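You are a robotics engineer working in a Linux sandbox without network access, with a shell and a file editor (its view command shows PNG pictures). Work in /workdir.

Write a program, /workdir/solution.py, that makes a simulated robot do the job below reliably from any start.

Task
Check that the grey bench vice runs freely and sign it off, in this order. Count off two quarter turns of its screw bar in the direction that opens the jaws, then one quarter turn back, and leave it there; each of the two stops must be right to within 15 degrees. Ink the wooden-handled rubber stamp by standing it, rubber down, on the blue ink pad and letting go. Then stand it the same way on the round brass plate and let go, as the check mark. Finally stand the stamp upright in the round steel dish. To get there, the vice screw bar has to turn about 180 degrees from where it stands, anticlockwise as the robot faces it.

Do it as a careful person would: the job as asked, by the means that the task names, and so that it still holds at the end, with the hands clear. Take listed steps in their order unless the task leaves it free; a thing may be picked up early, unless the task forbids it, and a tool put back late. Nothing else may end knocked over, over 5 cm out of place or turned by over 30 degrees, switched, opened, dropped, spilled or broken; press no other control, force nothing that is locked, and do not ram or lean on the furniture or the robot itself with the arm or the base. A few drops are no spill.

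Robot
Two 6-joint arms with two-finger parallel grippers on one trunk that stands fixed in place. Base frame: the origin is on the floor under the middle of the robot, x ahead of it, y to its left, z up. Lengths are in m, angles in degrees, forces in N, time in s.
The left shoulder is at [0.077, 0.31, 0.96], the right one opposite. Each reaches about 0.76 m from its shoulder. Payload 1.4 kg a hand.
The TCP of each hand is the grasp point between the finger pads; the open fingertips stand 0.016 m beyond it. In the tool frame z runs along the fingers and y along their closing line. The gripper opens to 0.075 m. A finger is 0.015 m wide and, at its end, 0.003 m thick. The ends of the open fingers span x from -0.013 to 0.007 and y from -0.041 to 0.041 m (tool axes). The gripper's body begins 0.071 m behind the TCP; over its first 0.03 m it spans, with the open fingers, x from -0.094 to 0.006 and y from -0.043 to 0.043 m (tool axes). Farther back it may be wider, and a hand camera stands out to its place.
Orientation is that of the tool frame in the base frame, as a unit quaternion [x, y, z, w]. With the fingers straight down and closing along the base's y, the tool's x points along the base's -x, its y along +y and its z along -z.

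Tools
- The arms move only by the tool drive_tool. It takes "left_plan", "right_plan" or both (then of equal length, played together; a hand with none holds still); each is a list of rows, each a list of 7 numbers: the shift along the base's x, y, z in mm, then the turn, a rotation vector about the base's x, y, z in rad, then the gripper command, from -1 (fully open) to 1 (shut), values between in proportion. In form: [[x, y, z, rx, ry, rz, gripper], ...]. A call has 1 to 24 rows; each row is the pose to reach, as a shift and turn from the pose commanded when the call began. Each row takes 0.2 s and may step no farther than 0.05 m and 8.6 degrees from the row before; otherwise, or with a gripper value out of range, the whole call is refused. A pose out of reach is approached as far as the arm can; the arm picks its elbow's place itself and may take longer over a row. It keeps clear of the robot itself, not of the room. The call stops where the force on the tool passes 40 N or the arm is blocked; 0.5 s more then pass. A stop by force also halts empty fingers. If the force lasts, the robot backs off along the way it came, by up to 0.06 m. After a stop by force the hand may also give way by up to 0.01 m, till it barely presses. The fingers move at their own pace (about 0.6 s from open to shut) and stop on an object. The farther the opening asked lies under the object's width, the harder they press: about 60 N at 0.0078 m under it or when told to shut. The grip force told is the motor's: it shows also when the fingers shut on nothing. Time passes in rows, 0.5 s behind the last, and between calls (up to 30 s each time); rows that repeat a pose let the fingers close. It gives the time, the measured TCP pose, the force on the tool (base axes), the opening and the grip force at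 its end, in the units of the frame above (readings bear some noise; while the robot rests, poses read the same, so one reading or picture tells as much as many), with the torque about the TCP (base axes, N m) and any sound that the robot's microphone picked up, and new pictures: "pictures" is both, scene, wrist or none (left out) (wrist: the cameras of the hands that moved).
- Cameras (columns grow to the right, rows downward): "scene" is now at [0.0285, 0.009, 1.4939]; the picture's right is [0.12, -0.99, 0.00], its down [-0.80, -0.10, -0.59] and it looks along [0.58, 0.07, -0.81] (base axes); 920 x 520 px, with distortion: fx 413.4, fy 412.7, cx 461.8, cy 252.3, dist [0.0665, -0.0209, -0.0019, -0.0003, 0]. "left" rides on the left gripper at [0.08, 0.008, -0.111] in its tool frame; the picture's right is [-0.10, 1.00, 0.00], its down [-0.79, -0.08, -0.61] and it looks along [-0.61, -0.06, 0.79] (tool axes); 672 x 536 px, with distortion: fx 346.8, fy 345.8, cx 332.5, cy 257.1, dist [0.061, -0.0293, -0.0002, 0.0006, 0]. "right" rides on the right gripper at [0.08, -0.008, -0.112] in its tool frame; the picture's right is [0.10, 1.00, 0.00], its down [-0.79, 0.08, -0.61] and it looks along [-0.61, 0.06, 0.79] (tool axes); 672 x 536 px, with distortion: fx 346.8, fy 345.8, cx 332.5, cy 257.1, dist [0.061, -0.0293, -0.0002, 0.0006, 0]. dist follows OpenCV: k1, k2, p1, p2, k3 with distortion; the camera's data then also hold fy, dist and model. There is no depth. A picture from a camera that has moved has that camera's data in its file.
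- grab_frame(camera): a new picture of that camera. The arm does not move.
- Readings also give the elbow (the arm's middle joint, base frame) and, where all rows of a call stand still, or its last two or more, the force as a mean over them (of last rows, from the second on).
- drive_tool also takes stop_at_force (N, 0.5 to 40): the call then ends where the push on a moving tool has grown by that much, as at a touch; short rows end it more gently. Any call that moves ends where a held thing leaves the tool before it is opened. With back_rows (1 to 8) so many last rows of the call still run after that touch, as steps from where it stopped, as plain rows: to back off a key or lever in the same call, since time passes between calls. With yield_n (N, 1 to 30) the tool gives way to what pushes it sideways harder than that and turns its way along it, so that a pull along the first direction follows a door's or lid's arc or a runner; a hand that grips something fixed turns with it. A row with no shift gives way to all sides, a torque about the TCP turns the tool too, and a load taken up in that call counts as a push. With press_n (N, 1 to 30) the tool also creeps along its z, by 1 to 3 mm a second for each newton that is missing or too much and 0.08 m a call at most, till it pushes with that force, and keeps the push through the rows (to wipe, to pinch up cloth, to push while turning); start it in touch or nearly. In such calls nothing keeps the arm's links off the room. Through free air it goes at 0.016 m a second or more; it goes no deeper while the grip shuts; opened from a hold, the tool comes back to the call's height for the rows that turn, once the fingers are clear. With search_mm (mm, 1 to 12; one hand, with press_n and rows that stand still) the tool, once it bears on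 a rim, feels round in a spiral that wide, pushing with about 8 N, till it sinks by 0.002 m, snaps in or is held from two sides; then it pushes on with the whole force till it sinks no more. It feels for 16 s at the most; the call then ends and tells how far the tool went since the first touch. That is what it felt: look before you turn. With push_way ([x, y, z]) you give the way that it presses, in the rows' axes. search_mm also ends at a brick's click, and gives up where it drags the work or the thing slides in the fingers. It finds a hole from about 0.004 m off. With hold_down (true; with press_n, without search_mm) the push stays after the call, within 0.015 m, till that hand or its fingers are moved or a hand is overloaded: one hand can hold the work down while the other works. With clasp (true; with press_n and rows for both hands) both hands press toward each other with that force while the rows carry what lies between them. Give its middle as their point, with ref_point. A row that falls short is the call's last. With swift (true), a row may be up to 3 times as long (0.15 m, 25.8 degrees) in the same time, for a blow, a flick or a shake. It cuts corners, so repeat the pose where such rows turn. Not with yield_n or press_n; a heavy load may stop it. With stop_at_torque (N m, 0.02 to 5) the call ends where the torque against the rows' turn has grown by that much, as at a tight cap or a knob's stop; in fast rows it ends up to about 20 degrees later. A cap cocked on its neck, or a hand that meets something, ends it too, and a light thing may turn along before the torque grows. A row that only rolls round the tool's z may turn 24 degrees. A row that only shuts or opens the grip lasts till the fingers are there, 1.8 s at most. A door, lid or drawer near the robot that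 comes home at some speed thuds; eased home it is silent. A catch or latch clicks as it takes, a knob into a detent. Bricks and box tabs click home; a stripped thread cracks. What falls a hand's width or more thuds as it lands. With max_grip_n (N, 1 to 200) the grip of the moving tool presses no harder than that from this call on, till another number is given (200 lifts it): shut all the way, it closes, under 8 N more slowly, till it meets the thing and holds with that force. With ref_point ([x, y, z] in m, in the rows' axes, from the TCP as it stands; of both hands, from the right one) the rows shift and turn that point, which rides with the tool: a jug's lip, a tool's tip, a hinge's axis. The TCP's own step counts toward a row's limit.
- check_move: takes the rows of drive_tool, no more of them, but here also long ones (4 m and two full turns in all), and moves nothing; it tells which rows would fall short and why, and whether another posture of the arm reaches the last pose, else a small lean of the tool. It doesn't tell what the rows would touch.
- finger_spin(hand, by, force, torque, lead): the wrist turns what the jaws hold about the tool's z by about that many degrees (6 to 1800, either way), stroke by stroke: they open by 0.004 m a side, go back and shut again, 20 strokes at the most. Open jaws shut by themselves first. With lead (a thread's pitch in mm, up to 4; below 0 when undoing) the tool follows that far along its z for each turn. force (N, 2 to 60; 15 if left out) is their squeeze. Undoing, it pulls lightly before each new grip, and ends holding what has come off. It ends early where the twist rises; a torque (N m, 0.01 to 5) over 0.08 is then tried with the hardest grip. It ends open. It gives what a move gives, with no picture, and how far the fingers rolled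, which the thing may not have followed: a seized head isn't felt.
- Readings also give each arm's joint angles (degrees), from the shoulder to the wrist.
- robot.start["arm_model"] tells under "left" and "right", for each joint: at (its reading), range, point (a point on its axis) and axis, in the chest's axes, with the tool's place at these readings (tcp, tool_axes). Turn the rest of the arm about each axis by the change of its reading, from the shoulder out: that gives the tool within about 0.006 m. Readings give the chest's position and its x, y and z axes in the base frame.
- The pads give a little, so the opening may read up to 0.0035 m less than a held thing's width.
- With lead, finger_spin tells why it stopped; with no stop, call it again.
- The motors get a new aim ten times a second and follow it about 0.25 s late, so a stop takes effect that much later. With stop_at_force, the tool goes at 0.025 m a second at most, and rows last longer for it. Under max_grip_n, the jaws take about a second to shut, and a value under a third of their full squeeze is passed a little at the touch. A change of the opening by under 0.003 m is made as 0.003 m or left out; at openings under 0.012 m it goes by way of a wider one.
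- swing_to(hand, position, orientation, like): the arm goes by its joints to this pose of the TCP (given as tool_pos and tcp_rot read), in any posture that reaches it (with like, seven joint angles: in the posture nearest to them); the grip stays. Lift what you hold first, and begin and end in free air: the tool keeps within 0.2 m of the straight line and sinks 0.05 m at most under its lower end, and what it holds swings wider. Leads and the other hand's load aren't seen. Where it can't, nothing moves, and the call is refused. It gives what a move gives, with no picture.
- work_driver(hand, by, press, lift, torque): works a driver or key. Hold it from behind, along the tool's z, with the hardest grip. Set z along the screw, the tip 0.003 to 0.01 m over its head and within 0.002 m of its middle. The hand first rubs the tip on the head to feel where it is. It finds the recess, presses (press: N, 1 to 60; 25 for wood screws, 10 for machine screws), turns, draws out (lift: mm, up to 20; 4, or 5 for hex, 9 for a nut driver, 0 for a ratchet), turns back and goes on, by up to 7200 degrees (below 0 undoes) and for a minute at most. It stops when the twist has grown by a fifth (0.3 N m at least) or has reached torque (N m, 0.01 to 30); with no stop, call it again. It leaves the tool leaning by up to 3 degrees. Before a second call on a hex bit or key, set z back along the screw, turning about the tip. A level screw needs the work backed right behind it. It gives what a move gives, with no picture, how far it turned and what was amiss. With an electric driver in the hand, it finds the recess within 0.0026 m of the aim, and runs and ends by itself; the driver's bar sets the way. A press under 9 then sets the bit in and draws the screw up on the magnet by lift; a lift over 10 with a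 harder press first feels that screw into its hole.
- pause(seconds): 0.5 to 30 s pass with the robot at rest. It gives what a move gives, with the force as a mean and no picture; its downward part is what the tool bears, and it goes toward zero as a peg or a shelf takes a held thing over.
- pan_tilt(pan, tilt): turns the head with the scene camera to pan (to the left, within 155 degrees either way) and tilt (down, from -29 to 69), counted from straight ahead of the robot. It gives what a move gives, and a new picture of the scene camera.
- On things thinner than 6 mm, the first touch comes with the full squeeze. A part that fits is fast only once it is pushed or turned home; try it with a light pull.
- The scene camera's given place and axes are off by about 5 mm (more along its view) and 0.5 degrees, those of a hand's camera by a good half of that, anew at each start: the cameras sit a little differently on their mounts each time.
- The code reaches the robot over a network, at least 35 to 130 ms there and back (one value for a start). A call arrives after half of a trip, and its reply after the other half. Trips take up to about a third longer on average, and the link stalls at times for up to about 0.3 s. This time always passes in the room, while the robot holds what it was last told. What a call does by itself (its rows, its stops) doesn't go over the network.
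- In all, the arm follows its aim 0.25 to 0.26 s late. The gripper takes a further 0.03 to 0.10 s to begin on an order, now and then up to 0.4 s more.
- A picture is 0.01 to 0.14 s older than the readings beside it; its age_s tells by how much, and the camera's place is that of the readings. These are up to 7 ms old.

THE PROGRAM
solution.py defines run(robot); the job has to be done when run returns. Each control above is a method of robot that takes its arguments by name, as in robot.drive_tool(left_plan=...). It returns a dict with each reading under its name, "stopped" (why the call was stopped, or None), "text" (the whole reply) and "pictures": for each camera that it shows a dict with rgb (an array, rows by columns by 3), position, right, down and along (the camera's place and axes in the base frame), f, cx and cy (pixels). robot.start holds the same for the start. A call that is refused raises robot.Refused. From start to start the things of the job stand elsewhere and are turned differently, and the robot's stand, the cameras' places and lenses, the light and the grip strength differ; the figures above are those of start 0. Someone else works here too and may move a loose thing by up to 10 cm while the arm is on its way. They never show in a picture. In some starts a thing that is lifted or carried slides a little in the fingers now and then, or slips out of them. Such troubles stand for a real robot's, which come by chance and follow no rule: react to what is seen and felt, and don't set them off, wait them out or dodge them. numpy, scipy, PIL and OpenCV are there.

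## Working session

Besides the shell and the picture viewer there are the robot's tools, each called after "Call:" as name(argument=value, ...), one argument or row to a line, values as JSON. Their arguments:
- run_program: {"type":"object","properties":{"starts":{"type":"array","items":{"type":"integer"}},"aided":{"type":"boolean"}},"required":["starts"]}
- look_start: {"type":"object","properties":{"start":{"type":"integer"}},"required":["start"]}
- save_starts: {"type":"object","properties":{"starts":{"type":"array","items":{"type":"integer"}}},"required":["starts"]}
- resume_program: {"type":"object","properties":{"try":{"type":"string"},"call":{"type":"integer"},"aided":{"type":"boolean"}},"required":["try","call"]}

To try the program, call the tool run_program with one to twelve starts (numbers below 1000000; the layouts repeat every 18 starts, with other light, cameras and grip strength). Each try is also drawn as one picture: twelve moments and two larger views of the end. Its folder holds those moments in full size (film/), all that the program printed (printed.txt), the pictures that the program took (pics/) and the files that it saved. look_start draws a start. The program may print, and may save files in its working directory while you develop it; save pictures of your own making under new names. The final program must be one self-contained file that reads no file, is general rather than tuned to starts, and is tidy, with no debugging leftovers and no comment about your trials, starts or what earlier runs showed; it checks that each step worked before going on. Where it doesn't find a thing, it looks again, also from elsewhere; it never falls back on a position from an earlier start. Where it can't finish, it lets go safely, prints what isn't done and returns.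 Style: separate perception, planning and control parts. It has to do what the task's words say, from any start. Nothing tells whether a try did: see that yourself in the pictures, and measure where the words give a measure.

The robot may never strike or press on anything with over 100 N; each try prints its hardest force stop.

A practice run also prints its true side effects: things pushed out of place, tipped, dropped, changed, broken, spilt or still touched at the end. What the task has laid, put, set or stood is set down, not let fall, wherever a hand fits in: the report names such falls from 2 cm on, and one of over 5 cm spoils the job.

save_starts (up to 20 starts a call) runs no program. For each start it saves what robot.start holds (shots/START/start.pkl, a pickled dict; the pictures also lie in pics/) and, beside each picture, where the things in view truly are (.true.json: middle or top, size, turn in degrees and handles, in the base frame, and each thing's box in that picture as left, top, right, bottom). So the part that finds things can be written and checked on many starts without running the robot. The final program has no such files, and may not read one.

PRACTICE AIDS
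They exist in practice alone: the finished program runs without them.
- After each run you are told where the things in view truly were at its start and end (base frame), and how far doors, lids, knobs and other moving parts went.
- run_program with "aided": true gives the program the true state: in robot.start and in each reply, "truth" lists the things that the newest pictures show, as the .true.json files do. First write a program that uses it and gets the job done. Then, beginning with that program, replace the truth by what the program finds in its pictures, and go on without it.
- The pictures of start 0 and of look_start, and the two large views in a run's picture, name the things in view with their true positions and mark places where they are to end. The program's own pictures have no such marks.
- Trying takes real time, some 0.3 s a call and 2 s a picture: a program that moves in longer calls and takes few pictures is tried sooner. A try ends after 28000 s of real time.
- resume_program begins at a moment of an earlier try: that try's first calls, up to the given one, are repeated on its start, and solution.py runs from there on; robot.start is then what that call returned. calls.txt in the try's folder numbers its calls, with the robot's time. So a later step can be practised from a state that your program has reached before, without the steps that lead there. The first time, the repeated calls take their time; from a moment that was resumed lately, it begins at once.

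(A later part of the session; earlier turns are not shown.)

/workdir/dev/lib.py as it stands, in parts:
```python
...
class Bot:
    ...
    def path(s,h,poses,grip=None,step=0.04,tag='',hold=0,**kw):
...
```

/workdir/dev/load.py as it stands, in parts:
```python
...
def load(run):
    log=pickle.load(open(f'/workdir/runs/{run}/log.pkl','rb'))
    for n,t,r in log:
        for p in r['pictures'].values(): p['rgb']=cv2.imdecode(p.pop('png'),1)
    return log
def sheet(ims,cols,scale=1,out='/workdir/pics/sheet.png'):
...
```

```bash
cd /workdir && cat dev/c_plan.py dev/rec.py dev/e4.py dev/load.py dev/cam.py
```

```text
# ======================================================================================
# Planning
# ======================================================================================

class Kinematics:
    """Closed-form model of one arm: a swivel, three parallel hinges and a two-axis wrist."""

    def __init__(self, start, hand):
        model, joints = start["arm_model"][hand], [0, 1, 3, 4, 5, 6]
        chest = np.array(start["chest position"])
        self.at = np.array(model["at"])[joints]
        self.limits = np.array(model["range"])[joints]
        self.points = np.array(model["point"])[joints] + chest
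        self.axes = unit(np.array(model["axis"])[joints])
        self.tool = Pose(np.array(model["tcp"]) + chest, np.array(model["tool_axes"]).T)
        swivel, shoulder, elbow, hinge, bend, roll = self.points
        wrist = bend + self.axes[4] * ((roll - bend) @ self.axes[4])
        forearm = hinge - elbow
        self.mirror = np.sign(self.axes[0, 2])
        self.base = np.array([swivel[0], swivel[1], shoulder[2]])
        self.setback = np.linalg.norm((shoulder - swivel)[:2])
        self.links = [np.linalg.norm(v) for v in (elbow - shoulder, forearm, wrist - hinge)]
        self.wrist = self.tool.R.T @ (wrist - self.tool.p)
        self.kink = self.at[1] + self.at[2] - np.degrees(np.arctan2(np.hypot(*forearm[:2]), forearm[2]))

    def forward(self, angles):
        moved = Pose(np.zeros(3))
        for point, axis, change in zip(self.points, self.axes, angles - self.at):
            spin = about(axis, change)
            moved = moved @ Pose(point - spin @ point, spin)
        return moved @ self.tool

    def inverse(self, pose):
        """Joint angles, and by how far the arm is short of full stretch."""
        upper, fore, last = self.links
        wrist = pose.p + pose.R @ self.wrist - self.base
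        out = unit(wrist * [1, 1, 0])
        across = np.cross(UP, out)
        side = np.sum(pose.R[..., 2] * across, -1)
        link = unit(pose.R[..., 2] - side[..., None] * across)
        hinge = wrist - last * link
        ahead, height = np.sum(hinge * out, -1) - self.setback, hinge[..., 2]
        span = np.hypot(ahead, height)
        bend = np.arccos(np.clip((span ** 2 - upper ** 2 - fore ** 2) / (2 * upper * fore), -1, 1))
        q2 = np.degrees(np.arctan2(ahead, height) - np.arctan2(fore * np.sin(bend), upper + fore * np.cos(bend)))
        q3 = np.degrees(bend) + self.kink
        q4 = wrap(np.degrees(np.arctan2(np.sum(link * out, -1), link[..., 2])) - q2 - q3)
        pivot = np.cross(across, link)
        q1, q5, q6 = self.mirror * np.degrees([
            np.arctan2(out[..., 1], out[..., 0]), -np.arcsin(np.clip(side, -1, 1)),
            np.arctan2(-np.sum(pose.R[..., 1] * pivot, -1), np.sum(pose.R[..., 0] * pivot, -1))])
        return np.stack([q1, q2, q3, q4, 90 + q5, q6], -1), upper + fore - span

    def room(self, pose):
        """Least room to a joint's limit in degrees; 2 mm of reach count as one degree."""
        angles, slack = self.inverse(pose)
        limits = np.minimum(angles - self.limits[:, 0], self.limits[:, 1] - angles).min(-1)
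        return np.minimum(limits, slack / 0.002)

    def heading_to(self, point):
        return float(np.degrees(np.arctan2(point[1] - self.base[1], point[0] - self.base[0])))

    def sweep(self, start, goal):
        """Poses on the way from one pose to another by evenly turning joints."""
        first, last = self.inverse(start)[0], self.inverse(goal)[0]
        count = int(np.ceil(np.abs(last - first).max() / 5)) + 1
        return [self.forward(first + (last - first) * k / count) for k in range(1, count)] + [goal]


# The open hand as balls in the tool frame: x, y, z, radius.
HAND_BALLS = np.array([
    [0.000, 0.038, 0.008, 0.008], [0.000, -0.038, 0.008, 0.008],
    [-0.012, 0.046, -0.030, 0.020], [-0.012, -0.046, -0.030, 0.020],
    [-0.022, 0.052, -0.060, 0.028], [-0.022, -0.052, -0.060, 0.028],
    [-0.044, 0.000, -0.100, 0.055], [-0.044, 0.000, -0.166, 0.045],
    [0.040, 0.000, -0.120, 0.015], [0.088, 0.000, -0.121, 0.024]])

KNOB_IN_HAND = np.array([-0.003, 0.0, -0.002])
STANDOFF = 0.07                  # a grasp begins and ends this far back along the fingers
TRAVEL_Z = 1.06                  # height at which an empty hand passes over everything
TILTS = np.arange(20.0, 61.0, 5.0)
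HEADINGS = np.arange(-120.0, 121.0, 5.0)
PAD_SKEW = 10.0                  # the stamp may stand this much askew on the pad


def clearance(pose, layout):
    """Least distance between the open hand and the bench or the things on it."""
    balls = pose.p[..., None, :] + np.einsum("...ij,kj->...ki", pose.R, HAND_BALLS[:, :3])
    height = balls[..., 2]
    gaps = [height - BENCH_Z]
    for thing, inner, outer, top in ((layout.pad, 0.0, 0.125, PAD_Z + 0.002),
                                     (layout.plate, 0.0, PLATE_RADIUS, PLATE_Z),
                                     (layout.dish, DISH_RADIUS - 0.008, DISH_RADIUS, DISH_RIM_Z)):
        if thing is not None:
            radius = np.linalg.norm(balls[..., :2] - thing.p[:2], axis=-1)
            gaps.append(np.hypot(np.maximum(0, np.maximum(inner - radius, radius - outer)),
                                 np.maximum(0, height - top)))
    if layout.vice is not None:
        local = (balls - layout.vice.p) @ layout.vice.R
        for middle, half in (([0.085, 0, 0], [0.10, 0.040, 0.085]), ([0.075, 0, 0], [0.03, 0.078, 0.076])):
            gaps.append(np.linalg.norm(np.maximum(np.abs(local - middle) - half, 0), axis=-1))
    return (np.min(gaps, 0) - HAND_BALLS[:, 3]).min(-1)


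def park_pose(arm):
    heading = -50.0 * arm.mirror
    place = arm.base * [1, 1, 0] + about(UP, heading) @ [0.30, 0, TRAVEL_Z]
    return Pose(place, tool_axes(heading, 30.0))


def overhead(pose):
    """The pose at travelling height from which the hand comes down to a given one."""
    lifted = pose.backed(STANDOFF + 0.02)
    rise = np.maximum(TRAVEL_Z - lifted.p[..., 2], 0)
    return Pose(lifted.p + rise[..., None] * UP, turn(-0.2 * pose.R[..., 1]) @ pose.R)


def knob_grasp(foot, axes):
    """Tool pose that takes the knob of a stamp standing on a given point."""
    return Pose(foot + KNOB_Z * UP - axes @ KNOB_IN_HAND, axes)


def grasp_costs(arm, foot, layout):
    """Cost of holding a standing stamp at each tilt and heading; infinite where it can't be."""
    tilt, heading = np.meshgrid(TILTS, HEADINGS, indexing="ij")
    axes = tool_axes(heading.ravel(), tilt.ravel()).reshape(tilt.shape + (3, 3))
    grasp = knob_grasp(foot, axes)
    flat = Pose(grasp.p.reshape(-1, 3), axes.reshape(-1, 3, 3))
    poses = [flat, flat.shifted(0.055 * UP), flat.backed(STANDOFF), overhead(flat)]
    room = np.min([arm.room(pose) for pose in poses], 0).reshape(tilt.shape)
    clear = np.min([clearance(pose, layout) for pose in poses], 0).reshape(tilt.shape)
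    aside = np.abs(heading - arm.heading_to(foot))
    cost = (0.15 * np.maximum(0, 18 - room) + 100 * np.maximum(0, 0.03 - clear)
            + 0.01 * np.abs(tilt - 35) + (aside / 60) ** 2)
    return np.where((room > 6) & (clear > 0.010) & (aside < 80), cost, np.inf)


@dataclass
class Transfer:
    """One carry of the stamp: the hand, the tool's axes at the grasp, and where to."""
    hand: str
    axes: np.ndarray
    goal: Pose
    final: bool


def transfer_costs(start, end):
    """For two sets of grasp costs: the cheapest carry for each change of the stamp's yaw.

    Changes go in steps of HEADINGS, modulo the half turn that leaves the stamp the same.
    Gives the costs and the (hand, tilt, first heading, last heading) that they belong to.
    """
    steps = int(round(180 / (HEADINGS[1] - HEADINGS[0])))
    first, last = np.meshgrid(np.arange(len(HEADINGS)), np.arange(len(HEADINGS)), indexing="ij")
    change = (last - first) % steps
    costs, ways = np.full(steps, np.inf), [None] * steps
    for hand in start:
        both = start[hand][:, :, None] + end[hand][:, None, :]
        best, tilt = both.min(0) + np.abs(HEADINGS[last] - HEADINGS[first]) / 200, both.argmin(0)
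        for i, j in zip(*np.nonzero(np.isfinite(best))):
            if best[i, j] < costs[change[i, j]]:
                costs[change[i, j]] = best[i, j]
                ways[change[i, j]] = (hand, TILTS[tilt[i, j]], HEADINGS[i], HEADINGS[j])
    return costs, ways


def plan_transfer(arms, layout, target, aligned):
    """The next carry that brings the stamp to a target (in line with it, if aligned).

    Where no single grasp serves at both ends, the stamp goes by way of a bare spot of the
    bench, at which it is taken anew, once or twice, by either hand.
    """
    stamp, step, regrasp = layout.stamp, HEADINGS[1] - HEADINGS[0], 6.0

    def costs_at(foot):
        return {hand: grasp_costs(arm, foot, layout) for hand, arm in arms.items()}

    def transfer(way, foot, final):
        hand, tilt, first, last = way
        return Transfer(hand, tool_axes(first, tilt), standing(*foot, stamp.yaw + last - first), final)

    def chained(carry, onward):
        """Cost to the end from each yaw, by one carry and what follows it."""
        return np.array([np.min(carry + np.roll(onward, -k)) for k in range(len(carry))])

    here, there = costs_at(stamp.p), costs_at(target.p)
    direct, ways = transfer_costs(here, there)
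    skew = np.abs(wrap(stamp.yaw + step * np.arange(len(direct)) - target.yaw, 180)) * aligned
    ending = np.where(skew <= PAD_SKEW, (skew / 6) ** 2, np.inf)
    best = np.argmin(direct + ending)
    least, choice = (direct + ending)[best], None
    if np.isfinite(least):
        choice = transfer(ways[best], target.p, True)
    if least < regrasp:
        return choice
    for spot in layout.bare:
        between = costs_at(spot)
        first, ways = transfer_costs(here, between)
        onward = chained(transfer_costs(between, there)[0], ending)
        onward = np.minimum(onward, regrasp + chained(transfer_costs(between, between)[0], onward))
        total = first + regrasp + onward
        if total.min() < least:
            least, choice = total.min(), transfer(ways[np.argmin(total)], spot, False)
    return choice


def bar_grasp(vice, angle, fingers, end):
    """Tool pose that pinches one end (0 or 1) of the screw bar when it stands at an angle."""
    slope = np.radians(angle - 180.0 * end)
    outward = vice.R @ [0, -np.cos(slope), np.sin(slope)]
    closing = unit(np.cross(outward, fingers))
    hub = vice.carry([-SCREW_PITCH * angle / 360, 0, 0])
    return Pose(hub + (BAR_BALL - 0.008) * outward + 0.002 * fingers,
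                np.column_stack([np.cross(closing, fingers), closing, fingers]))


def plan_crank(arm, vice):
    """Direction of the fingers, as square to the bar's plane as the joints allow all round."""
    best, choice = -np.inf, None
    for tilt in (40.0, 44.0, 48.0, 52.0):
        for heading in vice.yaw + np.arange(-25.0, 26.0, 5.0):
            fingers = tool_axes(heading, tilt)[:, 2]
            poses = [bar_grasp(vice, angle, fingers, 0) for angle in np.arange(0, 191, 10.0)]
            room = min(min(arm.room(pose), arm.room(pose.backed(0.04))) for pose in poses)
            merit = min(room, 10) + 0.3 * tilt - 0.1 * abs(heading - vice.yaw)
            if room > 3 and merit > best:
                best, choice = merit, fingers
    return choice


import pickle
np.set_printoptions(precision=4,suppress=True,linewidth=170)
class Recorder:
    def __init__(s,robot): s._r=robot; s.start=robot.start; s.Refused=robot.Refused; s.log=[('start','start',robot.start)]; s.tag=''; s.truth=robot.start.get('truth')
    def __getattr__(s,n):
        f=getattr(s._r,n)
        def call(**k):
            rep=f(**k); s.log.append((n,s.tag,rep))
            if rep.get('truth'): s.truth=rep['truth']
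            if rep['stopped']: print('STOP',s.tag,rep['stopped'])
            for l in rep['text'].split('\n'):
                if 'reach' in l or 'sound' in l or 'heard' in l: print('NOTE',s.tag,l)
            return rep
        return call
    def save(s):
        out=[]
        for n,t,r in s.log:
            r=dict(r); r['pictures']={c:{**{k:v for k,v in p.items() if k!='rgb'},'png':cv2.imencode('.png',p['rgb'])[1]} for c,p in (r.get('pictures') or {}).items()}
            out.append((n,t,r))
        pickle.dump(out,open('log.pkl','wb'))
def true_layout(things,L=None):
    g=lambda n,k='centre':next((t for t in things if t['name']==n and k in t),None)
    L=replace(L) if L else Layout()
    t=g('vice screw bar')
    if t and L.vice is None: L.vice=Pose(np.array(t['handles'][0]))
    t=g('rubber stamp')
    if t: L.stamp=standing(*t['centre'][:2],t['foot_top_z'][0],t['yaw'])
    t=g('ink pad','top')
    if t: L.pad=standing(*t['top'],t['yaw'])
    t=g('brass blanking plate')
    if t: L.plate=standing(*t['centre'][:2],PLATE_Z)
    t=g('steel parts dish')
    if t: L.dish=standing(*t['centre'][:2],DISH_FLOOR_Z)
    return L
def tr(things,n):
    t=next((t for t in things if t['name']==n),None)
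    return t and {k:v for k,v in t.items() if k in('centre','yaw','tilt','foot_top_z','now')}
def fake_bare(L):
    P=[]
    for x in np.arange(L.vice.p[0]+0.115,L.vice.p[0]+0.3,0.025):
        for y in np.arange(-0.3,L.vice.p[1]-0.14,0.025):
            p=np.array([x,y,BENCH_Z]); d=lambda t:np.linalg.norm((p-t.p)[:2])
            if d(L.plate)>0.095 and d(L.dish)>0.125 and d(L.pad)>0.11: P.append(p)
    return np.array(P)
def run(robot):
    r=Recorder(robot)
    try: job(r)
    finally: r.save()
def job(r):
    A={h:Arm(r,h) for h in('left','right')}; M={h:a.model for h,a in A.items()}
    def pic(tag,cam,what='rubber stamp'):
        r.tag=tag; rep=r.grab_frame(camera=cam); print(tag,cam,'t',rep.get('time_s'),tr(rep['truth'],what)); return rep
    def go(a,pose): a.follow(a.model.sweep(a.aim,pose))
    for a in A.values():
        a.follow([a.aim.shifted(0.10*UP)]); go(a,park_pose(a.model))
    r.tag='survey'; r.pan_tilt(pan=0,tilt=56); L=true_layout(r.truth)
    a=A['left']; f=plan_crank(a.model,L.vice); at=lambda th:bar_grasp(L.vice,th,f,0)
    view=Pose(L.vice.p+[-0.035,0,0.075],tool_axes(0.5*a.model.heading_to(L.vice.p),45))
    high=Pose(L.vice.p*[1,1,0]+[-0.04,0,TRAVEL_Z],tool_axes(0.5*a.model.heading_to(L.vice.p),35))
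    go(a,high); a.follow([view],opening=0.04); pic('viceview','left','vice screw bar')
    a.follow([at(0).backed(0.04)]); pic('vicepre','left','vice screw bar')
    a.follow([at(0)],step=0.015); a.settle(at(0)); a.set_fingers(0,max_grip_n=20); print('gap',a.gap)
    for a0,a1 in((0,90),(90,165),(165,183),(183,135),(135,88)):
        a.follow([at(t) for t in np.linspace(a0,a1,int(abs(a1-a0)/5)+1)[1:]]); p=a.pose.p-L.vice.p
        print('hand',np.degrees(np.arctan2(p[2],-p[1]))%360,np.hypot(p[1],p[2]),p[0],a.gap)
        if a1>90: pic('bar%d'%a1,'scene','vice screw bar')
    a.set_fingers(0.04,max_grip_n=200); a.follow([at(90).backed(0.04)],step=0.015)
    a.follow([view.shifted([-0.02,0,0.01])]); pic('viceend','left','vice screw bar'); a.follow([high],opening=FULL_GAP); go(a,park_pose(a.model))
    for name in('pad','plate','dish'):
        for k in range(4):
            pic('survey','scene'); L=true_layout(r.truth,L); L.bare=fake_bare(L)
            T=plan_transfer(M,L,getattr(L,name),name=='pad'); a=A[T.hand]
            g=knob_grasp(L.stamp.p,T.axes); go(a,overhead(g)); a.follow([g.backed(STANDOFF)]); rep=pic('pre',T.hand)
            L2=true_layout(rep['truth'],L)
            if np.linalg.norm(L2.stamp.p-L.stamp.p)>0.005:
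                print('MOVED',L.stamp.p,L2.stamp.p); a.follow([overhead(g)]); go(a,park_pose(a.model)); continue
            a.follow([g],step=0.02); print('settle',a.settle(g)); pic('around',T.hand)
            a.set_fingers(0); print('gap',a.gap,a.reply[T.hand+'_grip_force'])
            e=knob_grasp(T.goal.p,about(UP,T.goal.yaw-L.stamp.yaw)@T.axes)
            z=(DISH_RIM_Z if name=='dish' else PAD_Z)+0.025
            a.follow([g.shifted((z-L.stamp.p[2])*UP)],step=0.02); a.settle(g.shifted((z-L.stamp.p[2])*UP),0.006,2); print('gap',a.gap)
            a.follow([e.shifted((z-T.goal.p[2])*UP+a.aim.p-a.pose.p)],step=0.025); rep=pic('hover_'+name*T.final,T.hand); print('gap',a.gap)
            L2=true_layout(rep['truth'],L)
            for n in('pad','plate','dish'):
                if np.linalg.norm(getattr(L2,n).p-getattr(L,n).p)>0.005:
                    print('MOVED',n,getattr(L2,n).p-getattr(L,n).p)
                    if n==name: e=e.shifted(getattr(L2,n).p-getattr(L,n).p); a.follow([e.shifted((z-T.goal.p[2])*UP)])
            a.follow([e.shifted(0.012*UP)],step=0.015); print('settle',a.settle(e.shifted(0.012*UP))); pic('low_'+name*T.final,T.hand)
            for k in range(3):
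                a.follow([a.aim.shifted(-(0.010 if k==0 else 0.004)*UP)],step=0.005); print('  down',a.pose.p-e.p,a.aim.p-e.p,a.reply[T.hand+'_contact_force'])
            a.set_fingers(FULL_GAP); print('  opened',a.pose.p-e.p); a.follow([e.backed(STANDOFF)],step=0.02); pic('after_'+name*T.final,T.hand)
            a.follow([overhead(e)]); go(a,park_pose(a.model))
            if T.final: break
    pic('survey','scene')
import pickle, cv2, numpy as np
def load(run):
    log=pickle.load(open(f'/workdir/runs/{run}/log.pkl','rb'))
    for n,t,r in log:
        for p in r['pictures'].values(): p['rgb']=cv2.imdecode(p.pop('png'),1)
    return log
def sheet(ims,cols,scale=1,out='/workdir/pics/sheet.png'):
    L=[]
    for tag,im in ims:
        if im.shape[:2]==(536,672): im=im[::-1,::-1]
        im=cv2.resize(np.ascontiguousarray(im[...,::-1]),None,fx=scale,fy=scale,interpolation=cv2.INTER_AREA if scale<1 else cv2.INTER_CUBIC)
        cv2.putText(im,tag,(4,14),0,0.45,(0,255,0),1); L.append(im)
    H=max(i.shape[0] for i in L); W=max(i.shape[1] for i in L)
    g=np.zeros((H*((len(L)+cols-1)//cols),W*cols,3),np.uint8)
    for k,i in enumerate(L): g[k//cols*H:k//cols*H+i.shape[0],k%cols*W:k%cols*W+i.shape[1]]=i
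    cv2.imwrite(out,g)
import numpy as np, cv2
class Cam:
    def __init__(s,p):
        s.rgb=p.get('rgb'); s.pos=np.array(p['position'],float)
        R=np.array([p['right'],p['down'],p['along']],float); u,_,vt=np.linalg.svd(R); s.R=u@vt
        s.K=np.array([[p['f'],0,p['cx']],[0,p['fy'],p['cy']],[0,0,1.]]); s.dist=np.array(p['dist'],float)
    def project(s,P):
        c=(np.asarray(P,float)-s.pos)@s.R.T
        x,y=c[...,0]/c[...,2],c[...,1]/c[...,2]; r=x*x+y*y; k1,k2,p1,p2,k3=s.dist
        g=1+r*(k1+r*(k2+r*k3))
        return np.stack([s.K[0,0]*(x*g+2*p1*x*y+p2*(r+2*x*x))+s.K[0,2],s.K[1,1]*(y*g+p1*(r+2*y*y)+2*p2*x*y)+s.K[1,2]],-1)
    def rays(s,uv):
        uv=np.asarray(uv,float); n=cv2.undistortPoints(uv.reshape(-1,1,2),s.K,s.dist).reshape(-1,2)
        d=np.c_[n,np.ones(len(n))]@s.R
        return (d/np.linalg.norm(d,axis=1,keepdims=True)).reshape(uv.shape[:-1]+(3,))
    def hit(s,uv,val,ax=2):
        d=s.rays(uv); return s.pos+d*((val-s.pos[ax])/d[...,ax])[...,None]
```

```bash
cd /workdir && for s in 2 8; do echo == $s; head -32 runs/006_start$s/printed.txt | cut -c1-260; done; grep -h -E "MOVED|STOP|NOTE" runs/00[56]*/printed.txt | cut -c1-220 | sort | uniq -c | sort -rn | head -30
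```

```text
== 2
viceview left t None {'centre': [0.375, 0.21, 0.896], 'now': -0.0}
vicepre left t None {'centre': [0.375, 0.21, 0.896], 'now': -0.0}
gap 0.0102
STOP vicepre stopped in row 18 (left hand): the held thing left the tool; the commanded pose is now the measured one
hand 79.81897269821268 0.07863822225864471 0.0049000000000000155 0.0105
hand 123.58208465436991 0.07358111170674171 0.004599999999999993 0.0173
bar165 scene t None {'centre': [0.373, 0.21, 0.896], 'now': 121.6}
STOP bar165 stopped in row 2 (left hand): the force on the tool passed its limit at 46 N (the readings are from after the stop); the commanded pose is now the measured one
hand 119.15555301465291 0.07717849441392338 0.0031999999999999806 0.0177
bar183 scene t None {'centre': [0.373, 0.21, 0.896], 'now': 122.2}
STOP bar183 stopped in row 3 (left hand): the force on the tool passed its limit at 44 N (the readings are from after the stop); the commanded pose is now the measured one
hand 119.08300349180125 0.07838277872083893 0.0029000000000000137 0.0177
bar135 scene t None {'centre': [0.373, 0.21, 0.896], 'now': 121.9}
hand 116.46249320872295 0.0749531186809461 0.009000000000000008 0.0129
viceend left t None {'centre': [0.373, 0.21, 0.896], 'now': 118.4}
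survey scene t None {'centre': [0.654, -0.11, 0.889], 'yaw': 178.0, 'tilt': 0, 'foot_top_z': [0.85, 0.928]}
pre right t None {'centre': [0.654, -0.11, 0.889], 'yaw': 178.0, 'tilt': 0, 'foot_top_z': [0.85, 0.928]}
settle 0.0006457777589568164
around right t None {'centre': [0.654, -0.11, 0.889], 'yaw': 178.0, 'tilt': 0, 'foot_top_z': [0.85, 0.928]}
gap 0.0296 55.6
gap 0.0296
hover_ right t None {'centre': [0.594, -0.124, 0.915], 'yaw': 137.0, 'tilt': 1, 'foot_top_z': [0.875, 0.955]}
gap 0.0296
settle 0.0014611275377868014
low_ right t None {'centre': [0.589, -0.126, 0.898], 'yaw': 137.0, 'tilt': 1, 'foot_top_z': [0.859, 0.938]}
  down [-0.0039 -0.0019  0.0047] [-0.0007 -0.0022  0.0131] [5.3, 2.7, 0.2]
  down [-0.0033 -0.0015  0.0033] [-0.0007 -0.0022  0.0091] [3.1, 2.3, 0.6]
  down [-0.0021 -0.0013  0.0029] [-0.0007 -0.0022  0.0051] [2.6, 2.0, 1.3]
  opened [-0.0019 -0.0011  0.003 ]
after_ right t None {'centre': [0.588, -0.127, 0.889], 'yaw': 137.0, 'tilt': 0, 'foot_top_z': [0.85, 0.928]}
survey scene t None {'centre': [0.588, -0.127, 0.889], 'yaw': 137.0, 'tilt': 0, 'foot_top_z': [0.85, 0.928]}
pre right t None {'centre': [0.588, -0.127, 0.889], 'yaw': 137.0, 'tilt': 0, 'foot_top_z': [0.85, 0.928]}
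== 8
viceview left t None {'centre': [0.325, 0.16, 0.896], 'now': 0.0}
vicepre left t None {'centre': [0.325, 0.16, 0.896], 'now': 0.0}
gap 0.0109
hand 81.3978656085739 0.06351448653653745 -0.0039000000000000146 0.0102
hand 152.95280778132874 0.06377491669927919 0.005599999999999994 0.0102
bar165 scene t None {'centre': [0.322, 0.16, 0.896], 'now': 156.3}
hand 171.3763080450741 0.06402382369087306 0.007500000000000007 0.0102
bar183 scene t None {'centre': [0.322, 0.16, 0.896], 'now': 173.4}
hand 132.94081407161082 0.06297316888961522 0.004500000000000004 0.0105
bar135 scene t None {'centre': [0.323, 0.16, 0.896], 'now': 137.6}
hand 94.39870535499554 0.07562274790035074 0.007500000000000007 0.0109
viceend left t None {'centre': [0.323, 0.16, 0.896], 'now': 101.8}
survey scene t None {'centre': [0.599, -0.179, 0.889], 'yaw': -156.0, 'tilt': 0, 'foot_top_z': [0.85, 0.928]}
pre right t None {'centre': [0.599, -0.179, 0.889], 'yaw': -156.0, 'tilt': 0, 'foot_top_z': [0.85, 0.928]}
settle 0.0008405104169537723
around right t None {'centre': [0.599, -0.179, 0.889], 'yaw': -156.0, 'tilt': 0, 'foot_top_z': [0.85, 0.928]}
gap 0.0295 53.7
gap 0.0295
hover_pad right t None {'centre': [0.441, -0.021, 0.922], 'yaw': -90.0, 'tilt': 4, 'foot_top_z': [0.881, 0.963]}
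gap 0.0295
settle 0.0015154747605934185
low_pad right t None {'centre': [0.436, -0.019, 0.913], 'yaw': -90.0, 'tilt': 4, 'foot_top_z': [0.872, 0.955]}
  down [0.001  0.001  0.0094] [0.0012 0.0025 0.0065] [0.9, 1.0, 1.7]
  down [0.001  0.0005 0.0065] [0.0012 0.0025 0.0025] [0.5, -0.1, 0.9]
  down [0.0012 0.0015 0.0046] [ 0.0012  0.0025 -0.0015] [0.6, 0.6, 1.2]
  opened [0.0021 0.0018 0.004 ]
after_pad right t None {'centre': [0.439, -0.018, 0.903], 'yaw': -89.0, 'tilt': 0, 'foot_top_z': [0.864, 0.942]}
survey scene t None {'centre': [0.439, -0.018, 0.903], 'yaw': -89.0, 'tilt': 0, 'foot_top_z': [0.864, 0.942]}
pre right t None {'centre': [0.439, -0.018, 0.903], 'yaw': -89.0, 'tilt': 0, 'foot_top_z': [0.864, 0.942]}
settle 0.0023733401828448667
around right t None {'centre': [0.439, -0.018, 0.903], 'yaw': -89.0, 'tilt': 0, 'foot_top_z': [0.864, 0.942]}
gap 0.0298 54.1
      1 STOP vicepre stopped in row 18 (left hand): the held thing left the tool; the commanded pose is now the measured one
      1 STOP bar183 stopped in row 3 (left hand): the force on the tool passed its limit at 44 N (the readings are from after the stop); the commanded pose is now the measured one
      1 STOP bar165 stopped in row 2 (left hand): the force on the tool passed its limit at 46 N (the readings are from after the stop); the commanded pose is now the measured one
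```

```bash
cd /workdir && cat > dev/t6.py <<'E'
import sys; sys.path.insert(0,'dev')
from load import *
for run in ('006_start2','006_start8'):
    log=load(run)
    for i,(n,t,r) in enumerate(log[:26]):
        if 'left_tool_pos' in r and i>4: print(i,n,t,r.get('time_s'),r['left_tool_pos'],r['left_contact_force'],r['left_finger_gap'],r['left_grip_force'],r['left_joint angles'],r['stopped'])
log=load('006_start2')
ims=[]
for n,t,r in log:
    for c,p in r['pictures'].items():
        if t.startswith(('vice','bar')):
            im=p['rgb']
            if c=='scene': im=cv2.resize(im[100:368,130:466],None,fx=2,fy=2,interpolation=cv2.INTER_CUBIC)[::-1,::-1]
            ims.append((t+' '+c,im))
sheet(ims,3,0.8)
E
python3 dev/t6.py; ls runs/006_start2 runs/006_start2/film
```

```text
5 pan_tilt survey 9.0 [0.2529, 0.5293, 1.0593] [1.5, 1.1, 1.5] 0.0751 0.1 [-50.1, -9.5, 0.0, 97.3, 62.5, 89.6, -0.5] None
6 drive_tool survey 13.5 [0.3318, 0.2105, 1.0587] [1.4, 2.0, 0.8] 0.0751 0.1 [20.7, -16.6, 0.0, 104.6, 58.0, 97.0, 10.6] None
7 drive_tool survey 14.7 [0.3379, 0.211, 0.972] [5.3, -2.4, 4.0] 0.0401 0.0 [21.5, -25.8, 0.0, 134.9, 27.0, 99.2, 9.9] None
9 drive_tool viceview 17.9 [0.344, 0.1413, 0.9222] [2.9, -2.7, 1.1] 0.0401 0.1 [51.5, -4.5, 0.0, 138.7, 11.4, 125.3, -49.3] None
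11 drive_tool vicepre 19.2 [0.3722, 0.1432, 0.8958] [-2.8, 1.9, 0.9] 0.0401 0.1 [46.9, 3.1, 0.0, 139.4, 0.3, 123.1, -54.5] None
12 drive_tool vicepre 20.0 [0.3751, 0.142, 0.8942] [-4.2, 3.9, 0.7] 0.0401 0.1 [46.6, 4.0, 0.0, 138.9, -0.1, 122.9, -54.7] None
13 drive_tool vicepre 23.4 [0.3752, 0.1411, 0.8929] [-1.1, -0.4, 1.2] 0.0102 25.9 [46.6, 4.3, 0.0, 138.6, 0.0, 122.7, -53.7] None
14 drive_tool vicepre 28.4 [0.3779, 0.1961, 0.9734] [-0.1, -1.2, 1.2] 0.0105 20.4 [23.3, -18.8, 0.0, 133.4, 16.8, 104.7, 15.7] stopped in row 18 (left hand): the held thing left the tool; the commanded pose is now the measured one
15 drive_tool vicepre 32.0 [0.3776, 0.2507, 0.9573] [-27.9, 2.9, 23.3] 0.0173 22.2 [-5.4, -26.5, 0.0, 152.9, -1.5, 76.4, 69.4] None
17 drive_tool bar165 33.1 [0.3762, 0.2476, 0.9634] [-6.3, 3.9, 3.6] 0.0177 14.7 [-6.1, -27.5, 0.0, 153.6, -2.9, 73.8, 68.6] stopped in row 2 (left hand): the force on the tool passed its limit at 46 N (the readings are from after the stop); the commanded pose is now the measured one
19 drive_tool bar183 34.4 [0.3759, 0.2481, 0.9645] [-5.2, 3.0, 5.1] 0.0177 19.0 [-6.4, -28.1, 0.0, 154.8, -4.5, 73.7, 71.7] stopped in row 3 (left hand): the force on the tool passed its limit at 44 N (the readings are from after the stop); the commanded pose is now the measured one
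21 drive_tool bar135 37.5 [0.382, 0.2434, 0.9631] [5.2, 11.3, -0.1] 0.0129 22.3 [20.9, -17.8, 0.0, 135.3, 16.1, 116.1, 16.5] None
22 drive_tool bar135 39.1 [0.3805, 0.2553, 0.9658] [-0.7, 11.5, 1.2] 0.0391 0.1 [20.6, -18.1, 0.0, 135.3, 16.7, 118.7, 13.7] None
23 drive_tool bar135 40.4 [0.3461, 0.2146, 0.9826] [-1.7, 0.9, -3.8] 0.0398 0.1 [25.5, -25.3, 0.0, 133.8, 26.5, 110.8, 19.2] None
24 drive_tool bar135 41.3 [0.3212, 0.2096, 0.9783] [1.8, -2.9, 2.4] 0.0398 0.0 [24.8, -30.4, 0.0, 136.2, 29.7, 103.2, 14.1] None
5 pan_tilt survey 9.5 [0.254, 0.5291, 1.0599] [1.7, 1.6, 2.6] 0.075 0.1 [-49.6, -9.2, 0.0, 96.8, 62.9, 90.3, 0.0] None
6 drive_tool survey 14.4 [0.2838, 0.1604, 1.0602] [2.0, 1.4, 0.7] 0.075 0.1 [37.1, -20.2, 0.0, 106.3, 61.3, 103.1, 19.0] None
7 drive_tool survey 15.6 [0.2867, 0.1597, 0.9732] [0.9, 0.3, 0.9] 0.04 0.0 [39.7, -30.6, 0.0, 136.6, 32.4, 107.8, 19.4] None
9 drive_tool viceview 18.7 [0.2976, 0.0957, 0.9244] [0.6, -1.6, 0.3] 0.04 0.0 [62.1, 0.8, 0.0, 126.9, 31.0, 124.4, -34.2] None
11 drive_tool vicepre 20.1 [0.3254, 0.0905, 0.8985] [-1.9, -0.9, 4.1] 0.04 0.1 [58.1, 6.6, 0.0, 128.2, 20.4, 123.4, -39.1] None
12 drive_tool vicepre 20.9 [0.3241, 0.0923, 0.8942] [-0.5, -0.4, 1.7] 0.04 0.0 [58.1, 6.7, 0.0, 129.1, 19.5, 123.4, -39.1] None
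13 drive_tool vicepre 24.3 [0.3231, 0.0926, 0.8909] [-2.0, -1.0, 1.6] 0.0109 20.1 [58.1, 7.1, 0.0, 129.3, 19.1, 123.4, -37.5] None
14 drive_tool vicepre 28.9 [0.3191, 0.1505, 0.9588] [2.3, -4.4, -0.7] 0.0102 20.2 [37.2, -15.7, 0.0, 127.7, 34.5, 110.2, 29.1] None
15 drive_tool vicepre 33.0 [0.3286, 0.2168, 0.925] [4.1, -2.0, 5.0] 0.0102 20.8 [11.3, -32.9, 0.0, 154.0, 16.9, 95.2, 88.4] None
17 drive_tool bar165 34.2 [0.3305, 0.2233, 0.9056] [1.0, -1.7, 3.7] 0.0102 20.7 [10.5, -32.4, 0.0, 160.4, 9.1, 95.9, 99.7] None
19 drive_tool bar183 36.8 [0.3275, 0.2029, 0.9421] [0.1, 0.0, -6.1] 0.0105 23.3 [17.4, -29.6, 0.0, 145.2, 24.7, 100.2, 74.5] None
21 drive_tool bar135 39.9 [0.3305, 0.1658, 0.9714] [-1.3, 3.7, 1.5] 0.0109 15.6 [36.8, -16.9, 0.0, 127.3, 34.0, 115.9, 26.9] None
22 drive_tool bar135 41.5 [0.3268, 0.1592, 0.9669] [-1.4, 2.0, -0.5] 0.04 0.2 [36.9, -16.4, 0.0, 127.4, 34.1, 113.3, 26.8] None
23 drive_tool bar135 42.7 [0.2971, 0.1613, 0.9894] [1.4, 1.2, -2.7] 0.04 0.0 [40.1, -21.4, 0.0, 124.6, 44.4, 114.2, 32.6] None
24 drive_tool bar135 43.6 [0.2696, 0.1619, 0.9822] [2.4, -1.2, 3.2] 0.04 0.0 [43.5, -34.2, 0.0, 136.0, 37.3, 110.9, 22.1] None
runs/006_start2:
calls.txt
film
film.png
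log.pkl
pics
printed.txt
solution.py

runs/006_start2/film:
00_0s.png
01_15s.png
02_32s.png
03_40s.png
04_52s.png
05_70s.png
06_84s.png
07_103s.png
08_117s.png
09_138s.png
10_158s.png
11_173s.png
```

View /workdir/pics/sheet.png

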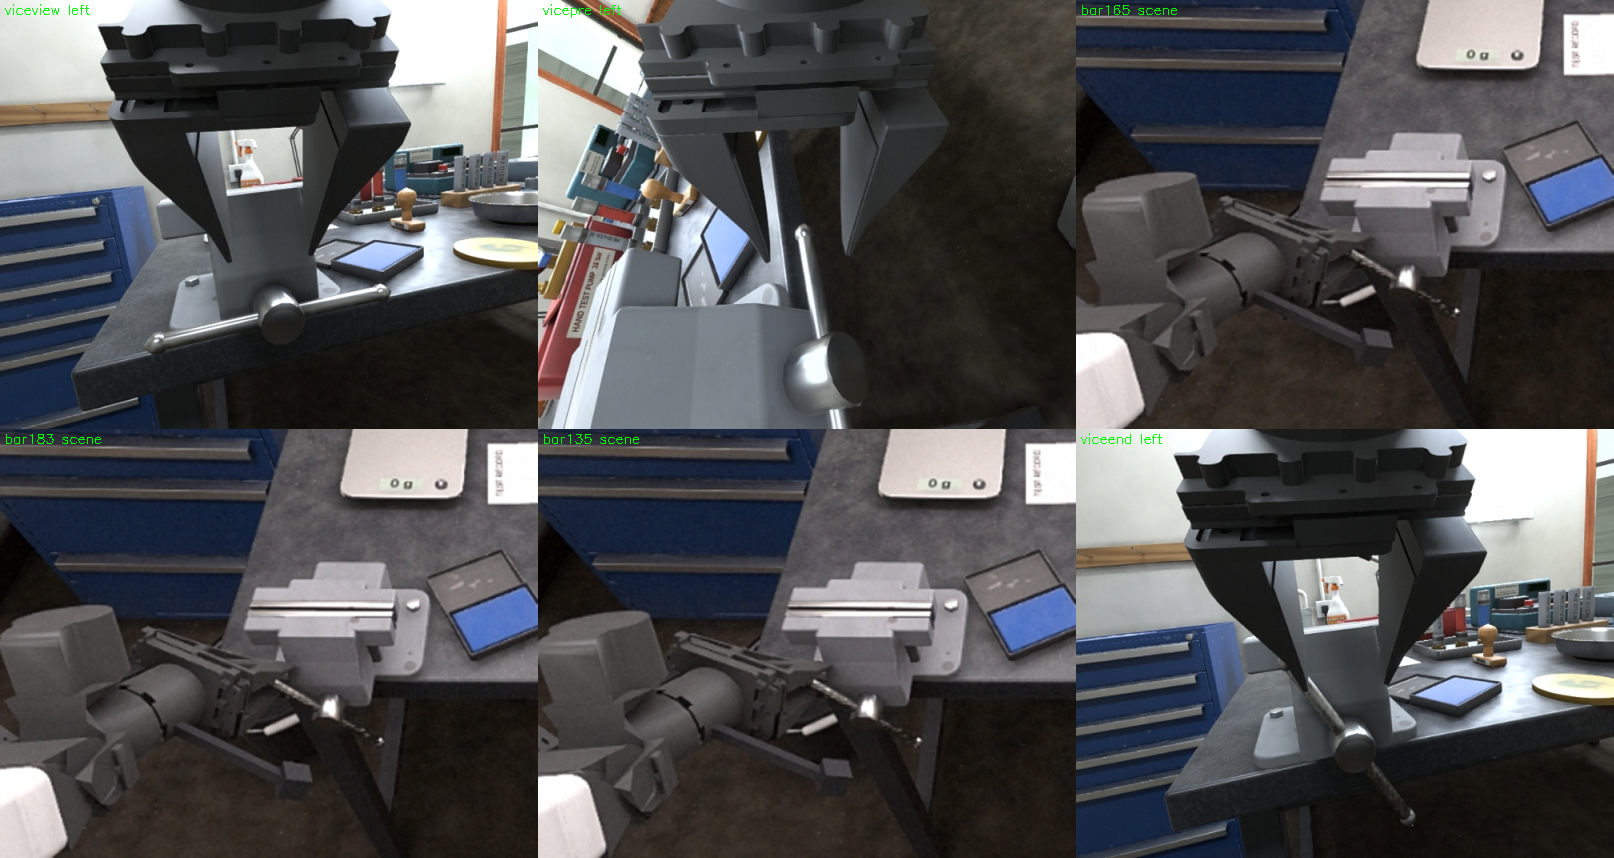

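```bash
cd /workdir && cat > dev/t7.py <<'E'
import sys; sys.path.insert(0,'dev')
from load import *
ims=[]
for run in ('005_start0','005_start5','006_start2','006_start4','006_start7','006_start8','006_start12','006_start17'):
    log=load(run)
    S=[r for n,t,r in log if t=='survey' and r['pictures']]
    k={'005_start0':0,'005_start5':-1,'006_start2':-2,'006_start4':0,'006_start7':-3,'006_start8':-2,'006_start12':0,'006_start17':-1}[run]
    ims.append((run,S[k]['pictures']['scene']['rgb'][40:400,150:850]))
sheet(ims,2,1.2)
E
python3 dev/t7.py
```

```text
(no output)
```

View /workdir/pics/sheet.png

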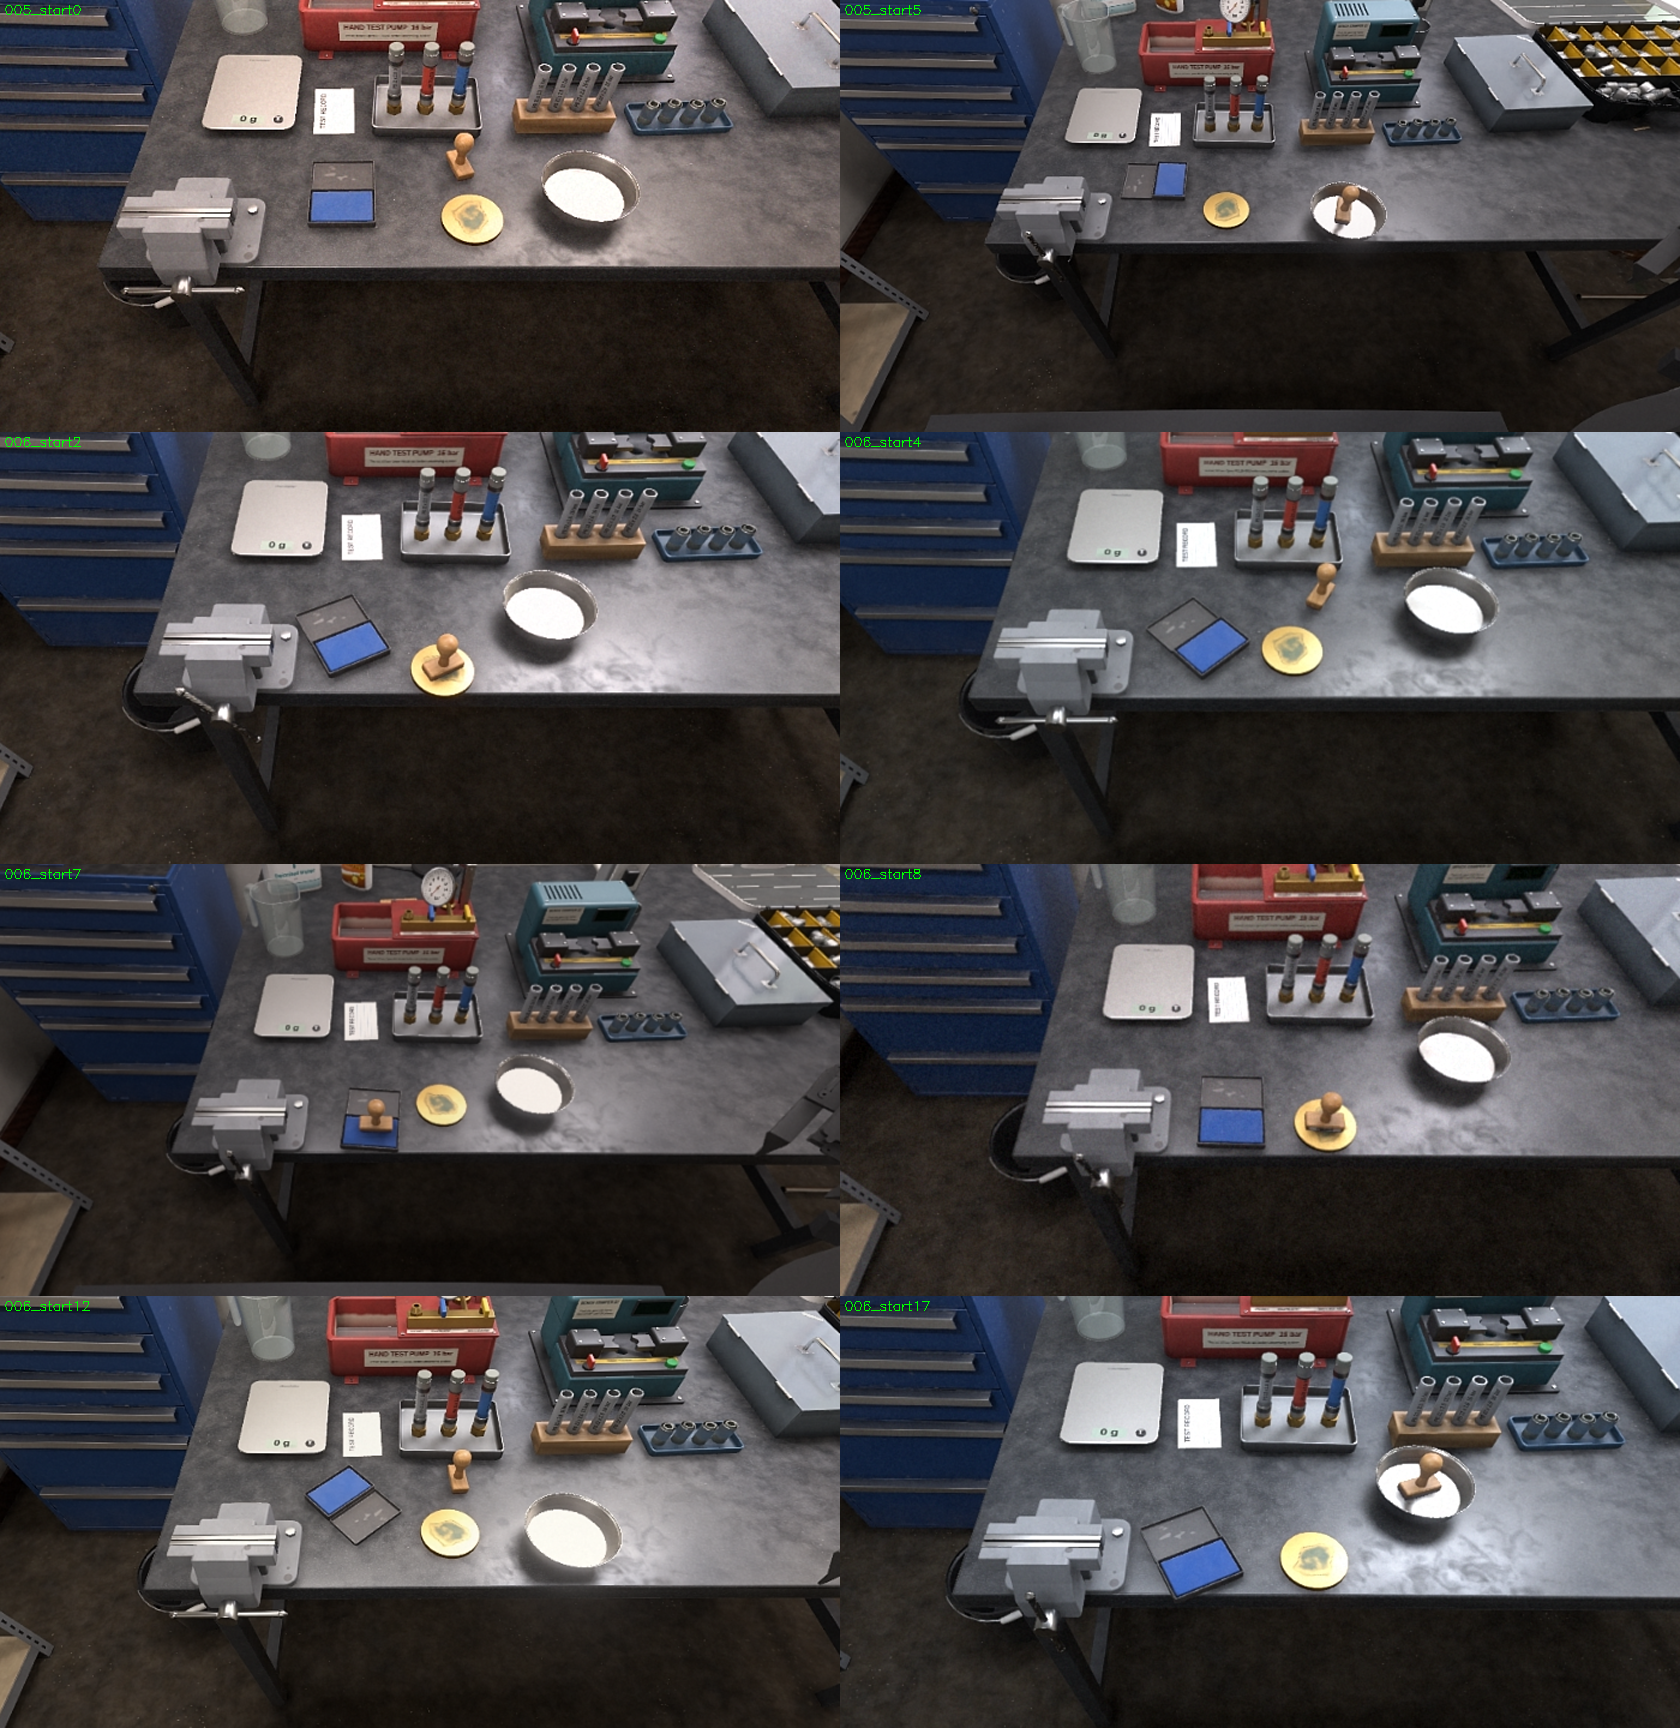

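```bash
cd /workdir && cat > dev/t7.py <<'E'
import sys; sys.path.insert(0,'dev')
from load import *
tags=sys.argv[1].split(','); ims=[]
for run in sys.argv[2].split(','):
    log=load(run)
    for n,t,r in log:
        for c,p in r['pictures'].items():
            if t in tags and c!='scene': ims.append((run+' '+t+' '+c,p['rgb']))
sheet(ims,int(sys.argv[3]),float(sys.argv[4]))
E
python3 dev/t7.py pre,low_pad,low_plate,low_dish 006_start4,006_start7,006_start17 6 0.47
```

```text
(no output)
```

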